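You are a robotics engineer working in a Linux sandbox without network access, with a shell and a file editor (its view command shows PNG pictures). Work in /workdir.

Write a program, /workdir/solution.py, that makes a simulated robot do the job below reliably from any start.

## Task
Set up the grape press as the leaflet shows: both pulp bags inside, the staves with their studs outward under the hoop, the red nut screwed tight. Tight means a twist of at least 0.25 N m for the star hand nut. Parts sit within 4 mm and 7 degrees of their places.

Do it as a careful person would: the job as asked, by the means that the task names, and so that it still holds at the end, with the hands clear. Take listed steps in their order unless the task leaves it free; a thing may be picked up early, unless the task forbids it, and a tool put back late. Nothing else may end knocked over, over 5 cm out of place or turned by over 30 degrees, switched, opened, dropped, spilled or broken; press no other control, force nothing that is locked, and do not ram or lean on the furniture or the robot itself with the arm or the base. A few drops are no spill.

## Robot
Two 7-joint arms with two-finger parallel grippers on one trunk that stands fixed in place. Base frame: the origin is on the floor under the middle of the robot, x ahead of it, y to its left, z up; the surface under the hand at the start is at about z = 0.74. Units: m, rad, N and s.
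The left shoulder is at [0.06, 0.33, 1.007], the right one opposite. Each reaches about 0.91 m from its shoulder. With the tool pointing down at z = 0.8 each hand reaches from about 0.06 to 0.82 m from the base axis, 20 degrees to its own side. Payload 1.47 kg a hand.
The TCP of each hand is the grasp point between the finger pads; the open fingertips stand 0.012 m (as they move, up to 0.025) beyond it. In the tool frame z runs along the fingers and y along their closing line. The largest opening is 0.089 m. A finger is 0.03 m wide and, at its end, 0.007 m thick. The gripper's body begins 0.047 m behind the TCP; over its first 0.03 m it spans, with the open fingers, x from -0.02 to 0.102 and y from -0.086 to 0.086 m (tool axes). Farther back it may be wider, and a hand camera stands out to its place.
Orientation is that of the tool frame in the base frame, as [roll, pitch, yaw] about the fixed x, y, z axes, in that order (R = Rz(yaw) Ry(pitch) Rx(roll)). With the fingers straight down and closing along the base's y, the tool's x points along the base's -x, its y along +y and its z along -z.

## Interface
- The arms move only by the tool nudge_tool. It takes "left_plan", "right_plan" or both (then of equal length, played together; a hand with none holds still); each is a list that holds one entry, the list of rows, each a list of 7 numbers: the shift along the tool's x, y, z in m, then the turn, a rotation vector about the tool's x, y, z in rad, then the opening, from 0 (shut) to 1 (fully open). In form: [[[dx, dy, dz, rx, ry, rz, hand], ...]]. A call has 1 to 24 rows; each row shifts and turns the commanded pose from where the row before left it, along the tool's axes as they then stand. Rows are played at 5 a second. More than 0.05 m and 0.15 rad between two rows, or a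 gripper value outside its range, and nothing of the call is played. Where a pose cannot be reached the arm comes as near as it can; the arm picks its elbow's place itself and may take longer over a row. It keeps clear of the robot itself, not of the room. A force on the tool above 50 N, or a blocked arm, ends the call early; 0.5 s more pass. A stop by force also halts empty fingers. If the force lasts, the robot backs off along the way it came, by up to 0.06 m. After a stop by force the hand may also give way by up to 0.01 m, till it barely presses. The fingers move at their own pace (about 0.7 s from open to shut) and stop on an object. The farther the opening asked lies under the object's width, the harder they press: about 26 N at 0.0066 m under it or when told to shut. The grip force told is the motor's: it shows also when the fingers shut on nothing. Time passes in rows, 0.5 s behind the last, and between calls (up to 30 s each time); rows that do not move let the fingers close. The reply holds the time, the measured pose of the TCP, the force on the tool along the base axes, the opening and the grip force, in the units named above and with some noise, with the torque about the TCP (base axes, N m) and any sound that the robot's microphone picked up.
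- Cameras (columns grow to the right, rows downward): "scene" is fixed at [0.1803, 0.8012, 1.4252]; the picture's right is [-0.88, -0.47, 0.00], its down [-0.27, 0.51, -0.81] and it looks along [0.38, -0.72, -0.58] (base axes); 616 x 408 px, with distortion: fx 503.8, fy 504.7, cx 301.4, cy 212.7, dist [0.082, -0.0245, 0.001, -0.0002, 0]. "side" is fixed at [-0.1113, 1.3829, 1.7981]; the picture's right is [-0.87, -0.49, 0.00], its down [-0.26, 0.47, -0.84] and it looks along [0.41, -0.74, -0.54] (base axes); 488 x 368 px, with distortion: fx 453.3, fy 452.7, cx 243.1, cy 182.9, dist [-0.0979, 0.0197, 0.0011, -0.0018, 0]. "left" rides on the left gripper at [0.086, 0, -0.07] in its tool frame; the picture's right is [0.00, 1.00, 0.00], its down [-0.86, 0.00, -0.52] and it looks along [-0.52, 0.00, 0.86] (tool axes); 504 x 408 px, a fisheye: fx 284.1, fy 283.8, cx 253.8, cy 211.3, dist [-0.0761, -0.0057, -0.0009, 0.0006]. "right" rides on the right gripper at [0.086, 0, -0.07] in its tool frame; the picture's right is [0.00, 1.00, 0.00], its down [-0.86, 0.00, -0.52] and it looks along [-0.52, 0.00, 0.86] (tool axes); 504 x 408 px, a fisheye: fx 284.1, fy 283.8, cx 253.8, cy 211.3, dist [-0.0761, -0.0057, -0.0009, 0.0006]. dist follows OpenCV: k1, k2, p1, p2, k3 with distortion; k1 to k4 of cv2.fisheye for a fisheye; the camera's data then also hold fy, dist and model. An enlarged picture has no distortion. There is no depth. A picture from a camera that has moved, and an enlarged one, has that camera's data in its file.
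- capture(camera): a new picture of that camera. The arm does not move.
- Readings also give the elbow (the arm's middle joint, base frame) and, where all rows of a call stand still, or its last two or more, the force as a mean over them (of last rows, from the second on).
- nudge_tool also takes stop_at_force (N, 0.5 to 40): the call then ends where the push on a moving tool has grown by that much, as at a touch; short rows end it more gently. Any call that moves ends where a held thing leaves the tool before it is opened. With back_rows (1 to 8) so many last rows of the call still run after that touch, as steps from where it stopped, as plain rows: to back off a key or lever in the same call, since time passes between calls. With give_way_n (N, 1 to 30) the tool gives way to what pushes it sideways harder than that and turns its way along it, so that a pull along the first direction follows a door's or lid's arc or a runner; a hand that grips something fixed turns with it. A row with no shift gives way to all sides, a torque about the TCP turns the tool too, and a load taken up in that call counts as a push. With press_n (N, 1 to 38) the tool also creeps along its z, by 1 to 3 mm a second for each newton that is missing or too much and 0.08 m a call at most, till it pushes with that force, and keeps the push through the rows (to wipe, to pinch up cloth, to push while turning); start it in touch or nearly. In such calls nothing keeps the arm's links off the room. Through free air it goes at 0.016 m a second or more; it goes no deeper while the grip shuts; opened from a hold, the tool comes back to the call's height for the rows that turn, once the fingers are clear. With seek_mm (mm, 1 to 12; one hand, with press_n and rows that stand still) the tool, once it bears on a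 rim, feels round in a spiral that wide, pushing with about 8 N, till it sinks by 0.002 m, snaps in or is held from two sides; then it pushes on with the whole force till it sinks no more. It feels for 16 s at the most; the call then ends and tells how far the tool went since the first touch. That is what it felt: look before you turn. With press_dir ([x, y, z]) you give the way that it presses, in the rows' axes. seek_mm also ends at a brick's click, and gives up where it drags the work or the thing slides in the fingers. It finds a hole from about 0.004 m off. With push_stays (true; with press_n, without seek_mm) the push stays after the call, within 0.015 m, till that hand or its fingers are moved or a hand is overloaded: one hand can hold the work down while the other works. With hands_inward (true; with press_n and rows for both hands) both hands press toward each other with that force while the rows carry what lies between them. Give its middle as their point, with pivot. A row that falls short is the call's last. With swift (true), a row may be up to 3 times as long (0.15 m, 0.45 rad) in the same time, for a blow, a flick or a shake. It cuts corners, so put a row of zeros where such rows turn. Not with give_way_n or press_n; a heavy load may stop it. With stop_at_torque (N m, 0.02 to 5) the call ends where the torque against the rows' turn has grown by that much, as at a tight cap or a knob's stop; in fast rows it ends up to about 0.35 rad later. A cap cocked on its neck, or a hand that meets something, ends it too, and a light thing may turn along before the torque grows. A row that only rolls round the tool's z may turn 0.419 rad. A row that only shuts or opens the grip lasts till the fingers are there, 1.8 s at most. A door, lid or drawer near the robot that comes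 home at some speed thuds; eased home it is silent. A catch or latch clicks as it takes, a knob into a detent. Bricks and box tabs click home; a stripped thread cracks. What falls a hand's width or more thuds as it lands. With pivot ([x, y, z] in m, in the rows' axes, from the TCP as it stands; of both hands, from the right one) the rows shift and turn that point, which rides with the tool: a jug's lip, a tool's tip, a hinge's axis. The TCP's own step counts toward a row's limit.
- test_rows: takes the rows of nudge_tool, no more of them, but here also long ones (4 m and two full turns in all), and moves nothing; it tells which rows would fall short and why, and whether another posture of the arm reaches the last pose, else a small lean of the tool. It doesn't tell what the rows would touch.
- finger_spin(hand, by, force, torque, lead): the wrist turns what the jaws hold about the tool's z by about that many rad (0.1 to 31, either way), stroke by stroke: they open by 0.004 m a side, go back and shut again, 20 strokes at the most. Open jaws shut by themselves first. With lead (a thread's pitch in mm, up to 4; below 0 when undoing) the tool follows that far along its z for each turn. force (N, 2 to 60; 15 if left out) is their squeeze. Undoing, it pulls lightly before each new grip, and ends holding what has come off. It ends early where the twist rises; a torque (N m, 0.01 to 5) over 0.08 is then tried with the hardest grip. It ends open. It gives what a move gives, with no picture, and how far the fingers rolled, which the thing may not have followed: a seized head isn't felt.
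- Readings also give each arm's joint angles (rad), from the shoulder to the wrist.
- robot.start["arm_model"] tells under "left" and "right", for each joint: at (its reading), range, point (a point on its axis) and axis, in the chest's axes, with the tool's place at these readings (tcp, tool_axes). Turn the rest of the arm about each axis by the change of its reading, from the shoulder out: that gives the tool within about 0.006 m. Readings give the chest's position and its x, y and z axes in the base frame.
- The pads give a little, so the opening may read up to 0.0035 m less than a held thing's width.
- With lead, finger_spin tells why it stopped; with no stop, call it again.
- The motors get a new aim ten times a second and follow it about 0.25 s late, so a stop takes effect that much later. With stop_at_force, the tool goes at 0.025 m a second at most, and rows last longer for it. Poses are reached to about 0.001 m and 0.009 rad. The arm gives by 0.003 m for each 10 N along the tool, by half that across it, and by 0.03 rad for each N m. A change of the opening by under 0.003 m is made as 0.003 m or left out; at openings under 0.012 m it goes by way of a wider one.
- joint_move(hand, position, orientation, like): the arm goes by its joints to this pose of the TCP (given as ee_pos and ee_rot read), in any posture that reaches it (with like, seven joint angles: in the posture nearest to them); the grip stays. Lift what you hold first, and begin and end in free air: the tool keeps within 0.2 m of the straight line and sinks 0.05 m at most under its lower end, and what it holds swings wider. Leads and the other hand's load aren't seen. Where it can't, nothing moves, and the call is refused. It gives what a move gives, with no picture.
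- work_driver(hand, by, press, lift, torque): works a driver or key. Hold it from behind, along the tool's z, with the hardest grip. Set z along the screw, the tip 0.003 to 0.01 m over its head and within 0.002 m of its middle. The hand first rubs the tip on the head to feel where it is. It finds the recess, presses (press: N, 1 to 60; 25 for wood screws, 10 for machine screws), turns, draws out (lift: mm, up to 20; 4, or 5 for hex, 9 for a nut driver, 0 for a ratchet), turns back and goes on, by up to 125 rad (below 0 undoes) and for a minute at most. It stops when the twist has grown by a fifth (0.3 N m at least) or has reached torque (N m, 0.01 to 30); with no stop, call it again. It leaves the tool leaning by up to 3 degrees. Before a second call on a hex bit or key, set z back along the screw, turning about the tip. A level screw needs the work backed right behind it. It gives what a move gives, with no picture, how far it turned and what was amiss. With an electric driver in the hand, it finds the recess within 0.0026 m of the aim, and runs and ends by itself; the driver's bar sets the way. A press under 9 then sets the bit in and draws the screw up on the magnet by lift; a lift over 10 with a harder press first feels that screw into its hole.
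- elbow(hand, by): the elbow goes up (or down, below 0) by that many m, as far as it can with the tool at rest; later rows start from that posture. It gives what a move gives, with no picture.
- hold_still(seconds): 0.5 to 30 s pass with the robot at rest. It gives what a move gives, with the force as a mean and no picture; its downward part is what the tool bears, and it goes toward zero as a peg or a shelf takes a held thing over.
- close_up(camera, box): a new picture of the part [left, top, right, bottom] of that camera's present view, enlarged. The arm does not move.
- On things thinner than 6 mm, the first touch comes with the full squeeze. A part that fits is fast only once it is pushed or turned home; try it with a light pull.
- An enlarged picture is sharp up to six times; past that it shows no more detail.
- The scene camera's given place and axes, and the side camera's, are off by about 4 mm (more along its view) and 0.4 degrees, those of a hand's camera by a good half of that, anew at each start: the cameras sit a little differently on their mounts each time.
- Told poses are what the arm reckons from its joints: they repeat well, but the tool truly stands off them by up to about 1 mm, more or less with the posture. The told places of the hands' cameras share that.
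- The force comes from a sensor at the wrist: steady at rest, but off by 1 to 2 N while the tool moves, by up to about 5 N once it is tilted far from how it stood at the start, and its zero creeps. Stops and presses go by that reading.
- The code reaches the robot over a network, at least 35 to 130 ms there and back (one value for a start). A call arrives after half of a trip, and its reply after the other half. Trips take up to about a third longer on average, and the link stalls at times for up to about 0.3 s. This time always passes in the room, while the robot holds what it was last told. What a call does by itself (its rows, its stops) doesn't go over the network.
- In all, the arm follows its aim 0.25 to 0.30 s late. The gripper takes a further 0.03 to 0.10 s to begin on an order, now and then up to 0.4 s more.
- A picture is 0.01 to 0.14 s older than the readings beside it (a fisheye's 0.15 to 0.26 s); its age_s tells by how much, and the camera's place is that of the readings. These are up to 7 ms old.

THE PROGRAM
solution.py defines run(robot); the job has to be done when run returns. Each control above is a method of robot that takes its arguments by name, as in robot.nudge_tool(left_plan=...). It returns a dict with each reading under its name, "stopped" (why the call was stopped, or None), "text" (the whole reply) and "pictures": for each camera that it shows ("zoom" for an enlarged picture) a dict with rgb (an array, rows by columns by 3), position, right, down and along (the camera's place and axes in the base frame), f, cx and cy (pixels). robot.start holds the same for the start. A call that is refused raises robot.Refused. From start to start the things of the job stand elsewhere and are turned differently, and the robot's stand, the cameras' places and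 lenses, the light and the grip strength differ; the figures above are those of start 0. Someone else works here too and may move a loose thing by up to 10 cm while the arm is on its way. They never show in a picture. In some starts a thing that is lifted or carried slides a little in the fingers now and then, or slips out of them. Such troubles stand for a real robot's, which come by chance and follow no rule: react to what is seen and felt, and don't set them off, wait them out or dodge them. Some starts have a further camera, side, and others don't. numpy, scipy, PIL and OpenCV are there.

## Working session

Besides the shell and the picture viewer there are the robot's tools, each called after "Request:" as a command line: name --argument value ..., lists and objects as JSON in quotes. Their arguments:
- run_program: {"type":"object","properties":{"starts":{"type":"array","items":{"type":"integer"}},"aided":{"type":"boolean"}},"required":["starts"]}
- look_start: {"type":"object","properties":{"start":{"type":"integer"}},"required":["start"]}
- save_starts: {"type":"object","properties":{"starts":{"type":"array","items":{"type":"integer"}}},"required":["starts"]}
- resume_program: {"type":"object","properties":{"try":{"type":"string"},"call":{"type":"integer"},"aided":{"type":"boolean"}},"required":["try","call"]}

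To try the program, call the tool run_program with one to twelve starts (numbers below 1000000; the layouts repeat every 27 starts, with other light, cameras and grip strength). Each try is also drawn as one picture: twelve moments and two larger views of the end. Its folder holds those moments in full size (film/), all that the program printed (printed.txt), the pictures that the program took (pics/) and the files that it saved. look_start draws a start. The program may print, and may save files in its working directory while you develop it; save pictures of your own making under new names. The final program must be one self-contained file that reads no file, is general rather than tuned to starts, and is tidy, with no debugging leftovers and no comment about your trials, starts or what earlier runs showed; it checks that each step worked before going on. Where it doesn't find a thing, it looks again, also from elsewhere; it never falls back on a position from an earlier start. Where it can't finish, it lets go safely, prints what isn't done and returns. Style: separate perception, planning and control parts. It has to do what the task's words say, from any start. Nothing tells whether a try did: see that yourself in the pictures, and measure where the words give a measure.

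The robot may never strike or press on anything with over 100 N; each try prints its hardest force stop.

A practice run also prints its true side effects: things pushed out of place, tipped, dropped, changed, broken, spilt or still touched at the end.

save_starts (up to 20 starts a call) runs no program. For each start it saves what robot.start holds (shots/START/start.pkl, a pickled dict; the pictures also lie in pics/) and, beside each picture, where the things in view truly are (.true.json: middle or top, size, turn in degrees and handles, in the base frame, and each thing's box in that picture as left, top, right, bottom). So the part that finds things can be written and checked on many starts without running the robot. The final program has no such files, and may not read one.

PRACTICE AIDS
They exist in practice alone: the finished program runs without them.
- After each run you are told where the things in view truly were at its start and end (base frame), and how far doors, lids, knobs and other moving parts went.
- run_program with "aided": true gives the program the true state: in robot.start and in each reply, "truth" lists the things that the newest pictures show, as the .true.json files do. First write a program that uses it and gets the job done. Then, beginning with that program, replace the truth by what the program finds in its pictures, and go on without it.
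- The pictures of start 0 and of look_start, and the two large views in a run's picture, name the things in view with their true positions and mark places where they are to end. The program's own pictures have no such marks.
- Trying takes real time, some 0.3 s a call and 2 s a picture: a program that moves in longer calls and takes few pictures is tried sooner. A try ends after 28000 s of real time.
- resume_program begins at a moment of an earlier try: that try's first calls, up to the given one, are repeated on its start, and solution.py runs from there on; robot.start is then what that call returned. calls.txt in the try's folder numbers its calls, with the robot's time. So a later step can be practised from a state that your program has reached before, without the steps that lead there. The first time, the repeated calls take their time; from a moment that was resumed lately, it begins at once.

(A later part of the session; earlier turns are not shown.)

```bash
cd /workdir && cat src/e_plan.py src/f_plan2.py
```

```text
# ======================================================================================
# Planning
# ======================================================================================

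HANDS = ("left", "right")
SIDE = {"left": 1, "right": -1}
SHOULDER = {hand: np.array([0.06, 0.33 * SIDE[hand], 1.007]) for hand in HANDS}
ARM_LENGTH, WRIST_OFFSET, WRIST_TO_TCP = 0.649, 0.076, 0.247
LEAST_SLACK, MOST_SLACK = 0.006, 0.45
MOST_TWIST = 150 * DEG
FULL_GAP = 0.089
CAMERA_ON_TOOL = np.array([0.086, 0.0, -0.07])
SIGHT_ANGLE = 25 * DEG  # a line of sight this far off the tool's z passes the fingers
CLEAR_Z = MAT_Z + SPINDLE_TOP + 0.022  # what is carried across stays above this


def slack(hand, tool):
    """How much farther the arm could stretch at this pose."""
    axis = tool[:3, 2]
    to_wrist = tool[:3, 3] - WRIST_TO_TCP * axis - SHOULDER[hand]
    along = to_wrist @ axis
    return ARM_LENGTH - np.hypot(along, norm(to_wrist - along * axis) - WRIST_OFFSET)


def outward(hand, position):
    return bearing(position - SHOULDER[hand])


def twist_of(hand, tool):
    """How far the camera's side is turned from pointing away from the shoulder: the last joint's angle."""
    return wrap(lean_and_heading(tool)[1] - outward(hand, tool[:3, 3]))


def reachable(hand, tool):
    return LEAST_SLACK <= slack(hand, tool) <= MOST_SLACK and abs(twist_of(hand, tool)) <= MOST_TWIST


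def swivel(hand, tool, elbow):
    """How far the elbow has swung aside from its highest place."""
    to_wrist = unit(tool[:3, 3] - WRIST_TO_TCP * tool[:3, 2] - SHOULDER[hand])
    aside = unit(np.cross(UP, to_wrist))
    return np.arctan2((elbow - SHOULDER[hand]) @ aside, (elbow - SHOULDER[hand]) @ np.cross(to_wrist, aside))


def posture(hand, tool):
    """Joint angles near the elbow-up posture for this pose."""
    mirror = -SIDE[hand]
    return [mirror * outward(hand, tool[:3, 3]), 0.0, 0.0, 1.7, 0.0, 1.2, -mirror * twist_of(hand, tool)]


def within_reach(hand, tool, wanted=0.012, about=None):
    """The pose, leant outward or inward as far as the arm needs to reach it."""
    away = spin(z=outward(hand, tool[:3, 3]))[:3, 0]
    for _ in range(120):
        spare = slack(hand, tool)
        if wanted <= spare <= MOST_SLACK:
            break
        tool = turned(tool, np.cross(away, UP) * np.sign(wanted - spare) * 0.5 * DEG, about)
    return tool


def fingertip(gap):
    """How far the fingertips stand beyond the TCP at this gap."""
    return np.sqrt(0.055 ** 2 - (gap / 2 - 0.009) ** 2) - 0.030


def gripper_solids(gap):
    tip, inside = fingertip(gap), gap / 2
    finger = [box(pair(0.0155), (inside, inside + 0.007), (tip - 0.009, tip)),
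              box(pair(0.0155), (inside, inside + 0.012), (tip - 0.038, tip - 0.009)),
              box(pair(0.0155), (inside, inside + 0.024), (tip - 0.070, tip - 0.038)),
              box(pair(0.009), (inside, inside + 0.041), (-0.085, tip - 0.055))]
    return finger + [part.at(spin(z=np.pi)) for part in finger] + [
        box(pair(0.031), pair(0.05), (-0.08, -0.047)), box(pair(0.036), pair(0.05), (-0.12, -0.08)),
        box(pair(0.045), pair(0.05), (-0.25, -0.12)), box((-0.058, 0), pair(0.03), (-0.12, -0.076)),
        box((0.071, 0.112), pair(0.017), (-0.10, -0.061)), box((0, 0.08), pair(0.017), (-0.13, -0.085))]


GRIPPER_POINTS = {}


def gripper_points(gap):
    key = round(gap / 0.002)
    if key not in GRIPPER_POINTS:
        GRIPPER_POINTS[key] = np.vstack([s.surface(0.006 if s.half.max() < 0.02 else 0.012)
                                         for s in gripper_solids(key * 0.002)])
    return GRIPPER_POINTS[key]


def room(tool, gap, solids, back=(0.0,), direction=None):
    """How clear of the solids the gripper stays at this pose and so far back along a direction."""
    direction = -tool[:3, 2] if direction is None else direction
    points = place(tool, gripper_points(gap))
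    return min(clearance(points + distance * direction, solids) for distance in back)


def route(hand, start, goal, hanging):
    """Three legs from pose to pose: up, across and down. `hanging` are the points, in the
    tool frame, that must pass over the press. Where the arm is too short, the tool leans."""
    def raised(tool):
        return moved(tool, max(CLEAR_Z - place(tool, hanging)[:, 2].min(), 0) * UP)

    def leg(a, b, step=0.042):
        (lean_a, _), (lean_b, _) = lean_and_heading(a), lean_and_heading(b)
        twist_a, twist_b = twist_of(hand, a), twist_of(hand, b)
        count = int(max(norm(b[:3, 3] - a[:3, 3]) / step, norm(turn_of(inverse(a) @ b)) / 0.13,
                        abs(twist_b - twist_a) / 0.125) + 0.98)
        poses = []
        for t in np.arange(1, count + 1) / max(count, 1):
            position = a[:3, 3] + t * (b[:3, 3] - a[:3, 3])
            level = tool_pose(position, outward(hand, position) + twist_a + t * (twist_b - twist_a))
            poses.append(within_reach(hand, turned(level, lean_a + t * (lean_b - lean_a)), wanted))
        return poses

    wanted = max(min(0.012, slack(hand, start), slack(hand, goal)) - 0.0005, 0.002)
    return [leg(start, raised(start)), leg(raised(start), raised(goal)), leg(raised(goal), goal, 0.018)[:-1] + [goal]]


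def other_hand(hand):
    return HANDS[1 - HANDS.index(hand)]


def nearer_hand(point):
    return min(HANDS, key=lambda hand: norm(point - SHOULDER[hand]))


def view_pose(hand, target, distance, solids, twist=0.0, pitch=SIGHT_ANGLE, sideways=0.0):
    """A tool pose from which the hand's camera looks at the target, clear of the solids."""
    heading = outward(hand, target)
    axes = turned(tool_pose((0, 0, 0), heading + twist, pitch), spin(z=heading)[:3, 0] * sideways)
    sight = place(axes, [-np.sin(SIGHT_ANGLE), 0, np.cos(SIGHT_ANGLE)])
    for farther in np.arange(0, 0.2, 0.02):
        tool = moved(axes, target - (distance + farther) * sight - place(axes, CAMERA_ON_TOOL))
        tool = within_reach(hand, tool, 0.02, target)
        if room(tool, FULL_GAP, solids, (0, 0.04, 0.08), UP) > 0.018:
            break
    return tool


# ------------------------------------------------------------------------------- grasps

# `gap` is the opening and `taking` the tool in the part's frame as the fingers come;
# `holding` is the tool once they have shut.
Grasp = collections.namedtuple("Grasp", "cost width gap taking holding")

APPROACH = 0.05
MOST_LEAN = 50 * DEG
NUT_BETWEEN_WINGS = 0.041


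def degrees(*values):
    return np.array(values) * DEG


def grasp_with(cost, width, taking, holding):
    return Grasp(cost, width, min(width + 0.016 + width / 8, FULL_GAP - 0.002), taking, holding)


def roll_of(grasp):
    return norm(turn_of(inverse(grasp.taking) @ grasp.holding))


def pinch(point, heading, pitch, width, cost=0.0, roll=0.0, frame=np.eye(4)):
    """The grasp with the fingertips on either side of a point; the upright through it runs up the pads."""
    tips = frame @ tool_pose(point, heading, pitch)
    back = shift(0.008 * np.clip(pitch / (20 * DEG), -1, 1), 0, -fingertip(width))
    cost += (pitch / (30 * DEG)) ** 2 + (roll / (9 * DEG)) ** 2
    return grasp_with(cost, width, tips @ shift(z=-0.01) @ spin(x=roll) @ shift(z=0.01) @ back, tips @ back)


def bag_grasp(side, way, lean):
    """The pads on a bag's flat and round side, toward one end and leaning out, clear of the spindle."""
    tips = tool_pose((0, side * (0.009 + 0.0155 * np.cos(lean)), 0.030), way * np.pi / 2, -lean * side * way)
    return grasp_with(((lean - 19 * DEG) / (7 * DEG)) ** 2, BAG_THICKNESS, *2 * [tips @ shift(z=-fingertip(BAG_THICKNESS))])


def stave_grasp(side, pitch):
    """The pads on the top of a stave's faces, the camera on one side."""
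    tips = tool_pose([0, side * 0.009 * np.sin(pitch), STAVE_HEIGHT - 0.014 + 0.008 * abs(np.sin(pitch))], side * np.pi / 2, pitch)
    return grasp_with((pitch / (14 * DEG)) ** 2, STAVE_THICKNESS, *2 * [tips @ shift(z=-fingertip(STAVE_THICKNESS))])


@functools.cache
def exact_grasps(kind):
    """Grasps with which a part can be put into its place."""
    around, pitches = np.arange(24) * 15 * DEG, degrees(0, 8, -8, 16, -16, 24, -24)
    if kind == "bag":
        return [bag_grasp(*how) for how in itertools.product((1, -1), (1, -1), degrees(13, 16, 20, 26, 32))]
    if kind == "stave":
        return [stave_grasp(*how) for how in itertools.product((1, -1), [*pitches, 30 * DEG])]
    if kind == "hoop":
        return [pinch((0, side * HANDLE_RADIUS, 0.017 + 0.008 * abs(np.sin(pitch))), heading, pitch, HANDLE_WIDTH)
                for side, heading, pitch in itertools.product((1, -1), (0, np.pi), pitches[:5])]
    if kind == "nut":
        return [pinch((0, 0, 0.008), heading, 0, NUT_BETWEEN_WINGS) for heading in degrees(45, 135, 225, 315)]
    low, width = {"plate": (0.022, 2 * HUB_RADIUS), "washer": (0.003, 2 * WASHER_RADIUS)}[kind]
    return [pinch((0, 0, low + 0.008 * abs(np.sin(pitch))), heading, pitch, width)
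            for heading, pitch in itertools.product(around, pitches)]


def four_sides(middle, width, height):
    """The four ways to lie that turns about a frame's x give a part: for each a frame under the part's middle,
    and its width along that frame's y."""
    return [(middle @ spin(x=k * np.pi / 2) @ shift(z=-(height, width)[k % 2] / 2), (width, height)[k % 2]) for k in range(4)]


SIDES = {"stave": four_sides(shift(z=STAVE_HEIGHT / 2) @ spin(y=-np.pi / 2), STAVE_WIDTH, STAVE_THICKNESS),
         "bag": four_sides(shift(z=BAG_HEIGHT / 2) @ spin(z=np.pi / 2), BAG_THICKNESS, BAG_HEIGHT)}


def side_grasps(kind, lows, alongs, pitches, rolls):
    """Grasps across a stave or a bag on any long side; `lows` tells for each width how low the fingertips go."""
    return [pinch((along, 0, low + 0.0075 * abs(np.sin(pitch))), heading, pitch, width, depth + abs(along) / 0.03, roll, frame)
            for frame, width in SIDES[kind] for depth, low in enumerate(lows[width])
            for along, heading, pitch, roll in itertools.product(alongs, (0, np.pi), pitches, rolls)]


@functools.cache
def rough_grasps(kind):
    """Grasps that will do to bring a part to a better spot; it may rock into line with the pads."""
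    around, pitches = np.arange(24) * 15 * DEG, np.arange(-70, 71, 10) * DEG
    rolls = degrees(0, 6, -6, 12, -12, 18, -18, 24, -24, 30, -30)
    if kind == "stave":
        return side_grasps(kind, {STAVE_WIDTH: (0.002, 0.0045), STAVE_THICKNESS: (0.006, 0.013)},
                           (0, 0.015, -0.015, 0.03, -0.03, 0.04, -0.04), np.arange(-105, 106, 7.5) * DEG, degrees(0, 20, -20))
    if kind == "bag":
        return side_grasps(kind, {BAG_THICKNESS: (0.019, 0.029), BAG_HEIGHT: (0.010, 0.018)},
                           (0, 0.015, -0.015, 0.025, -0.025), pitches[2:-2], rolls)
    if kind == "hoop":
        return [pinch((0, side * HANDLE_RADIUS, 0.020), heading, pitch, HANDLE_WIDTH)
                for side, heading, pitch in itertools.product((1, -1), (0, np.pi), pitches[3:-3])]
    sides, lows, rolls = {
        "plate": ([(h, 2 * HUB_RADIUS, 0) for h in around], (0.024,), rolls[:1]),
        "washer": ([(h, 2 * WASHER_RADIUS, 0) for h in around], (0.003, 0.005), rolls[:3]),
        "nut": ([(h, NUT_BETWEEN_WINGS, 0) for h in degrees(45, 135, 225, 315)]
                + [(h, 2 * WING_RADIUS, 1) for h in degrees(0, 90, 180, 270)], (0.008, 0.013), rolls[:7]),
    }[kind]
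    return [pinch((0, 0, low + 0.004 * abs(np.sin(pitch))), heading, pitch, width, cost + depth, roll)
            for (heading, width, cost), (depth, low), pitch, roll in itertools.product(sides, enumerate(lows), pitches, rolls)]


def strain(hand, tool):
    """How awkward a pose is for an arm; infinite where it is out of reach."""
    lean = np.arccos(np.clip(-tool[2, 2], -1, 1))
    if lean > MOST_LEAN or not reachable(hand, tool):
        return np.inf
    spare = slack(hand, tool)
    return (twist_of(hand, tool) / 2.2) ** 2 + max(60 * (0.025 - spare), 25 * (spare - 0.31), 0) + (lean / (30 * DEG)) ** 2


def taking_cost(hand, part, grasp):
    """The strain of a grasp, and more for each time that one like it has failed."""
    tool = part.pose @ grasp.taking
    return strain(hand, tool) + 4 * sum(norm((tool - other)[:3] * (1, 1, 1, 20)) < 0.4 for other in part.missed_from)


def fitted(part, grasp, solids):
    """The grasp, with the fingers less wide if need be; None where there is no room for it."""
    tool = part.pose @ grasp.taking
    if room(tool, grasp.width, solids) > 0.0008 and room(tool, grasp.width, solids, (0.03, 0.06, 0.1), UP) > 0.004:
        for cost, gap in ((0, grasp.gap), (1.5, (grasp.gap + grasp.width) / 2)):
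            if room(tool, gap, solids + part.solids(), (0, 0.02, APPROACH)) > 0.0015:
                return grasp._replace(cost=grasp.cost + cost, gap=gap)
    return None


# --------------------------------------------------------------------------------- ways

# `taker`, if any, is the grasp and the tool pose with which the other hand takes the part at the goal.
Way = collections.namedtuple("Way", "cost hand grasp goal taker", defaults=[None])

LOOK_SWING, LOOK_HEIGHT = 7 * DEG, 0.012


def can_leave(goal, grasp, solids):
    return room(goal @ grasp.holding, grasp.width + 0.003, solids, (0, 0.02, 0.05), UP) > 0.0008


def easiest_ends(hand, grasp, goals, limit=np.inf):
    """Those of the goals, given with their costs, to which an arm can bring a part; the easiest first."""
    ends = [(cost + strain(hand, goal @ grasp.holding), goal) for cost, goal in goals]
    return sorted((end for end in ends if end[0] < limit), key=lambda end: end[0])[:12]


def plan_way(part, grasps, goals, solids):
    """The easiest way for one arm to take a part to one of the goals(hand, grasp), given with their costs; or None."""
    takes = [(grasp.cost + taking_cost(hand, part, grasp), hand, grasp) for hand in HANDS for grasp in grasps]
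    best = None
    for cost, hand, grasp in sorted(takes, key=lambda take: take[0]):
        limit = np.inf if best is None else best.cost - 0.3
        if cost >= limit:
            break
        ends = easiest_ends(hand, grasp, goals(hand, grasp), limit - cost)
        fit = fitted(part, grasp, solids) if ends else None
        if fit is not None:
            cost += fit.cost - grasp.cost
            best = next((Way(cost + more, hand, fit, goal) for more, goal in ends
                         if cost + more < limit and can_leave(goal, grasp, solids)), best)
    return best


def socket_entry(hand, socket, lean):
    """The stave at the mouth of its socket, its top leaning toward the shoulder by `lean`."""
    away = spin(z=outward(hand, socket[:3, 3]))[:3, 0]
    return turned(moved(socket, SOCKET_DEPTH * UP), np.cross(away, UP) * lean)


def look_pose(entry, grasp):
    """Above the socket, with the stave's foot swung outward, clear of its neighbours."""
    return turned(moved(entry @ grasp, LOOK_HEIGHT * UP), -entry[:3, 1] * LOOK_SWING)


def stave_ways(stave, socket):
    """The ways that the arms reach to take a stave to the mouth of a socket, the easiest first."""
    ways = []
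    for hand, grasp in itertools.product(HANDS, exact_grasps("stave")):
        taking = taking_cost(hand, stave, grasp)
        for lean in degrees(0, 1, 2, 3, 4, 5) if taking < np.inf else ():
            entry = socket_entry(hand, socket, lean)
            tool = entry @ grasp.holding
            if reachable(hand, tool):
                cost = (grasp.cost + 0.3 * taking + (lean / (1.7 * DEG)) ** 2 + (twist_of(hand, tool) / 2.5) ** 2
                        + 0.4 * (hand == "right") + 100 * max(0.012 - slack(hand, tool), 0))
                ways.append(Way(cost, hand, grasp, entry))
                break
    return sorted(ways, key=lambda way: way.cost)


def next_stave(staves, sockets, count):
    """The stave to set next and the number of its socket, one of the first few. One that is not known to stand goes first;
    the others are shared out so that all are easy to bring."""
    for stave in staves:
        if stave.is_disturbed or tilt_of(stave.pose) > 15 * DEG:
            return stave, 0
    ways = [[(stave_ways(stave, socket) + [Way(40, "left", None, None)])[0] for stave in staves] for socket in sockets]
    order = 0.001 * np.outer(np.arange(len(sockets)), np.arange(len(staves)))
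    pairs = list(zip(*linear_sum_assignment(np.array([[way.cost for way in row] for row in ways]) - order)))
    row, column = max(pairs[:count], key=lambda pair: ways[pair[0]][pair[1]].hand == "right")
    return staves[column], row


def seats(kind, press, taken):
    """The poses in which a part is where the leaflet shows it; the nut at the top of the thread."""
    if kind == "bag":
        return [pocket_pose(press, side) for side in (0, 1)
                if all(norm(pocket_pose(press, side)[:3, 3] - pose[:3, 3]) > 0.02 for pose in taken)]
    height = SPINDLE_TOP if kind == "nut" else seat_height(kind)
    return [press @ shift(z=height) @ spin(z=a) for a in np.arange(0, 360, 180 if kind == "hoop" else 30) * DEG]


def plan_exact(part, goals, solids):
    """A way that takes a part straight to one of its goals, or None."""
    if part.kind == "stave":
        for way in stave_ways(part, goals[0]):
            grasp = fitted(part, way.grasp, solids)
            if grasp and room(look_pose(way.goal, grasp.holding), STAVE_THICKNESS, solids, (0, 0.04), UP) > 0.002:
                return way._replace(grasp=grasp)
    elif tilt_of(part.pose) < 6 * DEG:
        return plan_way(part, exact_grasps(part.kind), lambda hand, grasp: [(0, goal) for goal in goals], solids)
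    return None


# ------------------------------------------------------------- by way of the free table

def grounded(kind, pose):
    return moved(pose, (TABLE_Z - place(pose, CORNERS[kind])[:, 2].min()) * UP)


def table_spots(kind, attitude, press, solids, rating):
    """Free poses on the table before the board for a part in an attitude, each with its cost, which is
    what rating(part) gives. Spots toward the robot's middle come first; for staves, a little toward the rack."""
    part, spots = Part(kind, attitude), []
    nearest, handiest = BOARD_X[0] - 0.035 - 0.6 * part.radius(), 0.14 * (kind == "stave") - press[1, 3] / 2
    places = itertools.product((0, 0.07), np.arange(-0.30, 0.37, 0.06))
    for back, y in sorted(places, key=lambda at: 3 * at[0] + abs(at[1] - handiest)):
        for yaw in np.arange(0, 360, 30) * DEG:
            there = Part(kind, grounded(kind, press @ shift(nearest - back, y) @ spin(z=yaw) @ shift(*-part.middle()) @ attitude))
            if clearance(np.vstack([s.surface(0.015) for s in there.solids()]) + 0.03 * UP, solids) > 0.02:
                spots.append((rating(there), there.pose))
        if sum(cost < np.inf for cost, _ in spots) > 12:
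            break
    return [spot for spot in spots if spot[0] < np.inf]


def leaning_less(kind, spots, grasp):
    """Those spots that the tool's lean allows; a small part may be tipped a little to spare the lean."""
    lean = norm(lean_and_heading(spots[0][1] @ grasp.holding)[0]) if spots else np.inf
    if kind not in ("washer", "nut") or lean < MOST_LEAN - 10 * DEG:
        return spots if lean < MOST_LEAN else []
    return [(cost + 10 * tip, grounded(kind, turned(pose, -unit(lean_and_heading(pose @ grasp.holding)[0]) * tip)))
            for cost, pose in spots for tip in degrees(0, 10, 20) if lean - tip < MOST_LEAN]


def standing_spots(kind, press, goals, solids):
    """Spots on the table where a part can stand, and from where it can go to a goal if any are given."""
    def onward(there):
        if not goals or kind in ("plate", "washer"):
            return 0.0
        way = plan_exact(there, goals, solids)
        return np.inf if way is None else way.cost

    return table_spots(kind, np.eye(4), press, solids, onward)


def lying_spots(kind, press, solids):
    """For each long side of a stave or a bag, spots on the table where it can lie so that it is easily stood up."""
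    def awkwardness(there):
        turn = bearing(-there.pose[:3, 2]) - outward(nearer_hand(there.middle()), there.middle())
        return np.inf if np.cos(turn) < 0.3 else 1 - np.cos(turn)

    return [table_spots(kind, spin(*turn_of(inverse(frame))), press, solids, awkwardness)
            for frame, _ in SIDES.get(kind, ()) if abs(frame[2, 2]) < 0.5]


def ends_on_table(kind, spot_sets):
    """The goals(hand, grasp) that some sets of spots offer, each set for one attitude."""
    return lambda hand, grasp: [end for spots in spot_sets for end in leaning_less(kind, spots, grasp)]


def plan_standing(part, press, goals, solids):
    """A way to stand a part on the table where it is easier to bring to a goal; or None."""
    grasps = rough_grasps(part.kind) + (exact_grasps("stave") if part.kind == "stave" else [])
    return plan_way(part, grasps, ends_on_table(part.kind, [standing_spots(part.kind, press, goals, solids)]), solids)


def plan_lying(part, press, solids):
    """A way to lay a stave or a bag on the table where it is easier to stand up; or None."""
    return plan_way(part, rough_grasps(part.kind), ends_on_table(part.kind, lying_spots(part.kind, press, solids)), solids)


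def meetings(hand, grasp, press, solids):
    """Where a bag that is held by its top and its bottom can pass to the other hand, both tools leaning alike:
    (cost, the bag's pose, the other hand's grasp and its tool pose)."""
    giver, found = [s.at(grasp.holding) for s in gripper_solids(grasp.width)], []
    middle = shift(BOARD_X[0] - 0.08, 0, 0.13)
    for flip, side, way in itertools.product((np.eye(4), shift(z=BAG_HEIGHT) @ spin(x=np.pi)), (1, -1), (1, -1)):
        other = bag_grasp(side, way, 20 * DEG)
        tool = flip @ other.taking
        down, across = unit(grasp.holding[:3, 2] + tool[:3, 2]), unit(grasp.holding[:3, 2] - tool[:3, 2]) * SIDE[hand]
        turn = Rotation.from_matrix([np.cross(across, down), -across, -down]).as_rotvec()
        pose = shift(*(press @ middle)[:3, 3] * (1, 0, 1)) @ spin(*turn) @ shift(z=-BAG_HEIGHT / 2)
        cost = strain(other_hand(hand), pose @ tool)
        if cost < np.inf and tool[1, 3] * grasp.holding[1, 3] < 0:
            spare = room(tool, other.gap, giver, (0, APPROACH))
            if spare > 0.012 and min(room(pose @ t, FULL_GAP, solids) for t in (tool, grasp.holding)) > 0.01:
                found.append((cost + 200 * (0.03 - spare), pose, (other, pose @ tool)))
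    return sorted(found, key=lambda meeting: meeting[0])


def plan_handover(part, press, solids):
    """A way to turn a bag that lies on its side upright between the two hands; or None."""
    if part.kind != "bag":
        return None
    grasps = [grasp for grasp in rough_grasps("bag") if grasp.width == BAG_HEIGHT and roll_of(grasp) < 8 * DEG]
    way = plan_way(part, grasps, lambda hand, grasp: [m[:2] for m in meetings(hand, grasp, press, solids)], solids)
    return way and way._replace(taker=next(taker for _, pose, taker in meetings(way.hand, way.grasp, press, solids)
                                           if np.allclose(pose, way.goal)))


def plan_staging(part, press, goals, solids):
    """The next move that brings a part nearer to standing handily on the free table; or None."""
    return plan_standing(part, press, goals, solids) or plan_handover(part, press, solids) or plan_lying(part, press, solids)


def plan_leaving(kind, hand, grasp, press, goals, solids):
    """A free spot on the table for a part that is in the hand, standing if it can be; or None."""
    for spot_sets in ([standing_spots(kind, press, goals, solids)], lying_spots(kind, press, solids)):
        for _, spot in easiest_ends(hand, grasp, ends_on_table(kind, spot_sets)(hand, grasp)):
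            if can_leave(spot, grasp, solids):
                return spot
    return None


def three_stands(point, solids):
    """A hand, and three tool poses from which it sees what lies round a point from well apart."""
    choices = [(hand, [view_pose(hand, point, 0.27, solids, 0, *how) for how in degrees((pitch, -17), (between, 0), (pitch, 17))])
               for hand in HANDS for pitch, between in ((15, 43), (22, -6)) if hand == nearer_hand(point) or abs(point[1]) < 0.1]
    return min(choices, key=lambda choice: (max(slack(choice[0], stand) for stand in choice[1]) > 0.38,
                                            choice[0] != nearer_hand(point)))


def search_points(point, press):
    """Where to look for something that fell at a point: there first, then farther and farther round."""
    points = [point] + [point + way for radius, count in ((0.11, 6), (0.22, 12)) for way in circle(radius, 0, count)]
    on_table = [at for at in place(inverse(press), points) if TABLE_X[0] < at[0] < BOARD_X[1] + 0.05 and abs(at[1]) < TABLE_Y[1]]
    return [place(press, [x, y, 0.025]) for x, y, _ in on_table]
```

```bash
cd /workdir && cat src/g_control.py
```

```text
# ======================================================================================
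# Control
# ======================================================================================

LONGEST_STEP, WIDEST_TURN, MOST_ROWS = 0.048, 0.145, 24


class Link:
    """The robot, and its newest readings."""

    def __init__(self, robot):
        self.robot, self.readings, self.at_rest = robot, robot.start, True

    def call(self, control, **arguments):
        reply = getattr(self.robot, control)(**arguments)
        self.readings = {**self.readings, **reply}
        return reply

    def rest(self):
        """Pictures and forces lag behind a move."""
        if not self.at_rest:
            self.call("hold_still", seconds=0.5)
            self.at_rest = True


class Arm:
    """One arm with its gripper and its camera."""

    def __init__(self, link, name):
        self.link, self.name = link, name
        self.aim = self.pose
        self.opening = min(self.gap / FULL_GAP, 1.0)
        self.held, self.grasp, self.held_gap = None, None, 0.0
        self.lens = Camera(link.readings["pictures"][name])
        self.mount = inverse(self.pose) @ self.lens.pose
        self.mount_error, self.cast = np.eye(4), np.zeros(2)
        self.bias = np.eye(4)  # from where things are believed to be to where this arm finds them

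    # ------------------------------------------------------------------------ readings

    def read(self, what):
        return np.array(self.link.readings[f"{self.name}_{what}"], float)

    @property
    def pose(self):
        return shift(*self.read("ee_pos")) @ spin(*Rotation.from_euler("xyz", self.read("ee_rot")).as_rotvec())

    @property
    def gap(self):
        return float(self.read("finger_gap"))

    @property
    def force(self):
        return self.read("force")

    def held_pose(self):
        return self.pose @ inverse(self.grasp)

    def solids(self):
        return [s.at(self.pose) for s in gripper_solids(self.gap)[:8]]

    # ------------------------------------------------------------------------ pictures

    def view(self, control, **arguments):
        self.link.rest()
        pictures = self.link.call(control, camera=self.name, **arguments)["pictures"]
        return View(pictures["zoom" if control == "close_up" else self.name], self.mount_error, self.cast)

    def glance(self):
        return self.view("capture")

    def zoom(self, points, margin):
        """An enlarged picture of the points and `margin` round them."""
        camera = self.lens.at(self.pose @ self.mount @ self.mount_error)
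        pixels = camera.project(points)
        pad = margin * camera.focal[0] / norm(np.mean(points, 0) - camera.pose[:3, 3])
        half = np.clip((pixels.max(0) - pixels.min(0)).max() / 2 + pad, 42, 150)
        middle = np.clip((pixels.max(0) + pixels.min(0)) / 2, half, camera.size - half - 1)
        return self.view("close_up", box=[int(v) for v in (*(middle - half), *(middle + half))])

    # --------------------------------------------------------------------------- moves

    def rows_to(self, poses, step):
        """The rows from the commanded pose through these poses, each with the pose it ends at."""
        rows, at = [], self.aim
        for pose in poses:
            travel, turn = pose[:3, 3] - at[:3, 3], turn_of(inverse(at) @ pose)
            count = int(max(norm(travel) / step, norm(turn) / WIDEST_TURN) - 1e-6) + 1
            for _ in range(max(count, 1)):
                row = [*(travel / count @ at[:3, :3]), *(turn / count)]
                at = at @ offset(row)
                rows.append(([float(v) for v in row] + [float(self.opening)], at))
        return rows

    def play(self, poses, step=LONGEST_STEP, rest=False, **options):
        """Moves through the poses. Gives None, or why the robot stopped early."""
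        rows = self.rows_to(list(poses) + 2 * rest * [poses[-1]], step)
        stopped = None
        while rows and not stopped:
            now, rows = rows[:MOST_ROWS], rows[MOST_ROWS:]
            stopped = self.link.call("nudge_tool", **{f"{self.name}_plan": [[row for row, _ in now]]}, **options)["stopped"]
            self.aim = self.nearest_to_tool([self.aim] + [pose for _, pose in now]) if stopped else now[-1][1]
            if stopped and "as much as was asked" not in stopped: print("   STOP", stopped)  # dbg
            self.link.at_rest = rest and not stopped
            self.check_hold()
        error = inverse(self.aim) @ self.pose
        if options.get("press_n") or norm(error[:3, 3]) > 0.006 or norm(turn_of(error)) > 0.04:
            if not options.get("press_n"): print("   RESYNC", (error[:3, 3] * 1000).round(1), turn_of(error).round(3), self.read("joint angles"))  # dbg
            self.aim = self.pose
        return stopped

    def nearest_to_tool(self, path):
        """The pose on the path where the tool has got to: there a stop leaves the commanded pose."""
        tool = self.pose
        between = [moved(a, t * (b[:3, 3] - a[:3, 3])) @ spin(*t * turn_of(inverse(a) @ b))
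                   for a, b in zip(path, path[1:]) for t in np.linspace(0, 1, 21)]
        return min(between, key=lambda p: norm(p[:3, 3] - tool[:3, 3]) + 0.03 * norm(p[:3, :3] - tool[:3, :3]))

    def check_hold(self):
        if self.held is not None and self.gap < 0.55 * self.held_gap:
            raise Setback(f"the {self.let_go().kind} slips out of the fingers")

    def let_go(self):
        """Notes that the part in the hand is free from here on, and gives it."""
        part, part.pose, part.is_disturbed = self.held, self.held_pose(), True
        self.held = None
        return part

    def move(self, pose, **options):
        return self.play([pose], **options)

    def move_by(self, by, **options):
        return self.move(moved(self.aim, by), **options)

    def travel(self, goal, rest=False):
        """Goes to a pose in free air, over everything on the table."""
        hanging = gripper_points(self.gap)
        if self.held is not None:
            hanging = np.vstack([hanging, place(inverse(self.grasp), CORNERS[self.held.kind])])
        for attempt in range(3):
            if attempt or abs(swivel(self.name, self.pose, self.read("elbow"))) > 30 * DEG:
                s0, t0 = swivel(self.name, self.pose, self.read("elbow")), self.link.readings["time_s"]  # dbg
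                self.link.call("elbow", hand=self.name, by=0.2)
                print("   elbow", attempt, round(s0 / DEG), round(swivel(self.name, self.pose, self.read("elbow")) / DEG), self.link.readings["time_s"] - t0, ((self.pose - self.aim)[:3, 3] * 1000).round(1))  # dbg
            up, across, down = route(self.name, self.aim, goal, hanging)
            if not self.play(up + up[-1:] + across + across[-1:] + down, rest=rest):
                if norm(self.pose[:3, 3] - goal[:3, 3]) < 0.006:
                    return
        raise Trouble(f"the {self.name} arm does not get to {goal[:3, 3].round(3)}")

    def swing_to(self, goal):
        """Goes by the joints, into the elbow-up posture; only well above the table."""
        self.link.call("joint_move", hand=self.name, position=goal[:3, 3].tolist(),
                       orientation=Rotation.from_matrix(goal[:3, :3]).as_euler("xyz").tolist(),
                       like=[float(angle) for angle in posture(self.name, goal)])
        self.aim, self.link.at_rest = goal, False

    def centre(self, point, target, tolerance=0.0004):
        """Corrects by the readings till a point of the tool frame is over the target."""
        for _ in range(2):
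            error = (target - place(self.pose, point)) * (1, 1, 0)
            if norm(error) > tolerance:
                self.move_by(error)

    def open_to(self, gap):
        self.opening = float(np.clip(gap / FULL_GAP, 0, 1))

    def set_gap(self, gap):
        self.open_to(gap)
        self.move(self.aim)

    def grip(self, part, grasp, least, most):
        """Shuts the fingers; tells whether they hold something of the expected width."""
        self.set_gap(0.0)
        if least <= self.gap <= most:
            self.held, self.grasp, self.held_gap = part, grasp, self.gap
        print("   grip", part.kind, self.gap, self.read("grip_force"), self.force)  # dbg
        return self.held is not None

    def release(self, wider):
        """Opens the fingers by that much more."""
        self.let_go()
        self.set_gap(self.gap + wider)

    def screw(self, by, torque):
        """Turns the nut between the fingers, and ends open. Gives how far, and whether the torque was reached."""
        self.held = None
        reply = self.link.call("finger_spin", hand=self.name, by=by, force=15, torque=torque,
                               lead=np.sign(by) * THREAD_PITCH * 1000)
        self.aim, self.link.at_rest = self.pose, False
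        self.open_to(self.gap)
        if reply["stopped"]: print("   SPIN", reply["stopped"])  # dbg
        return np.sign(by) * abs(reply["fingers rolled"]), "torque" in (reply["stopped"] or "")
```

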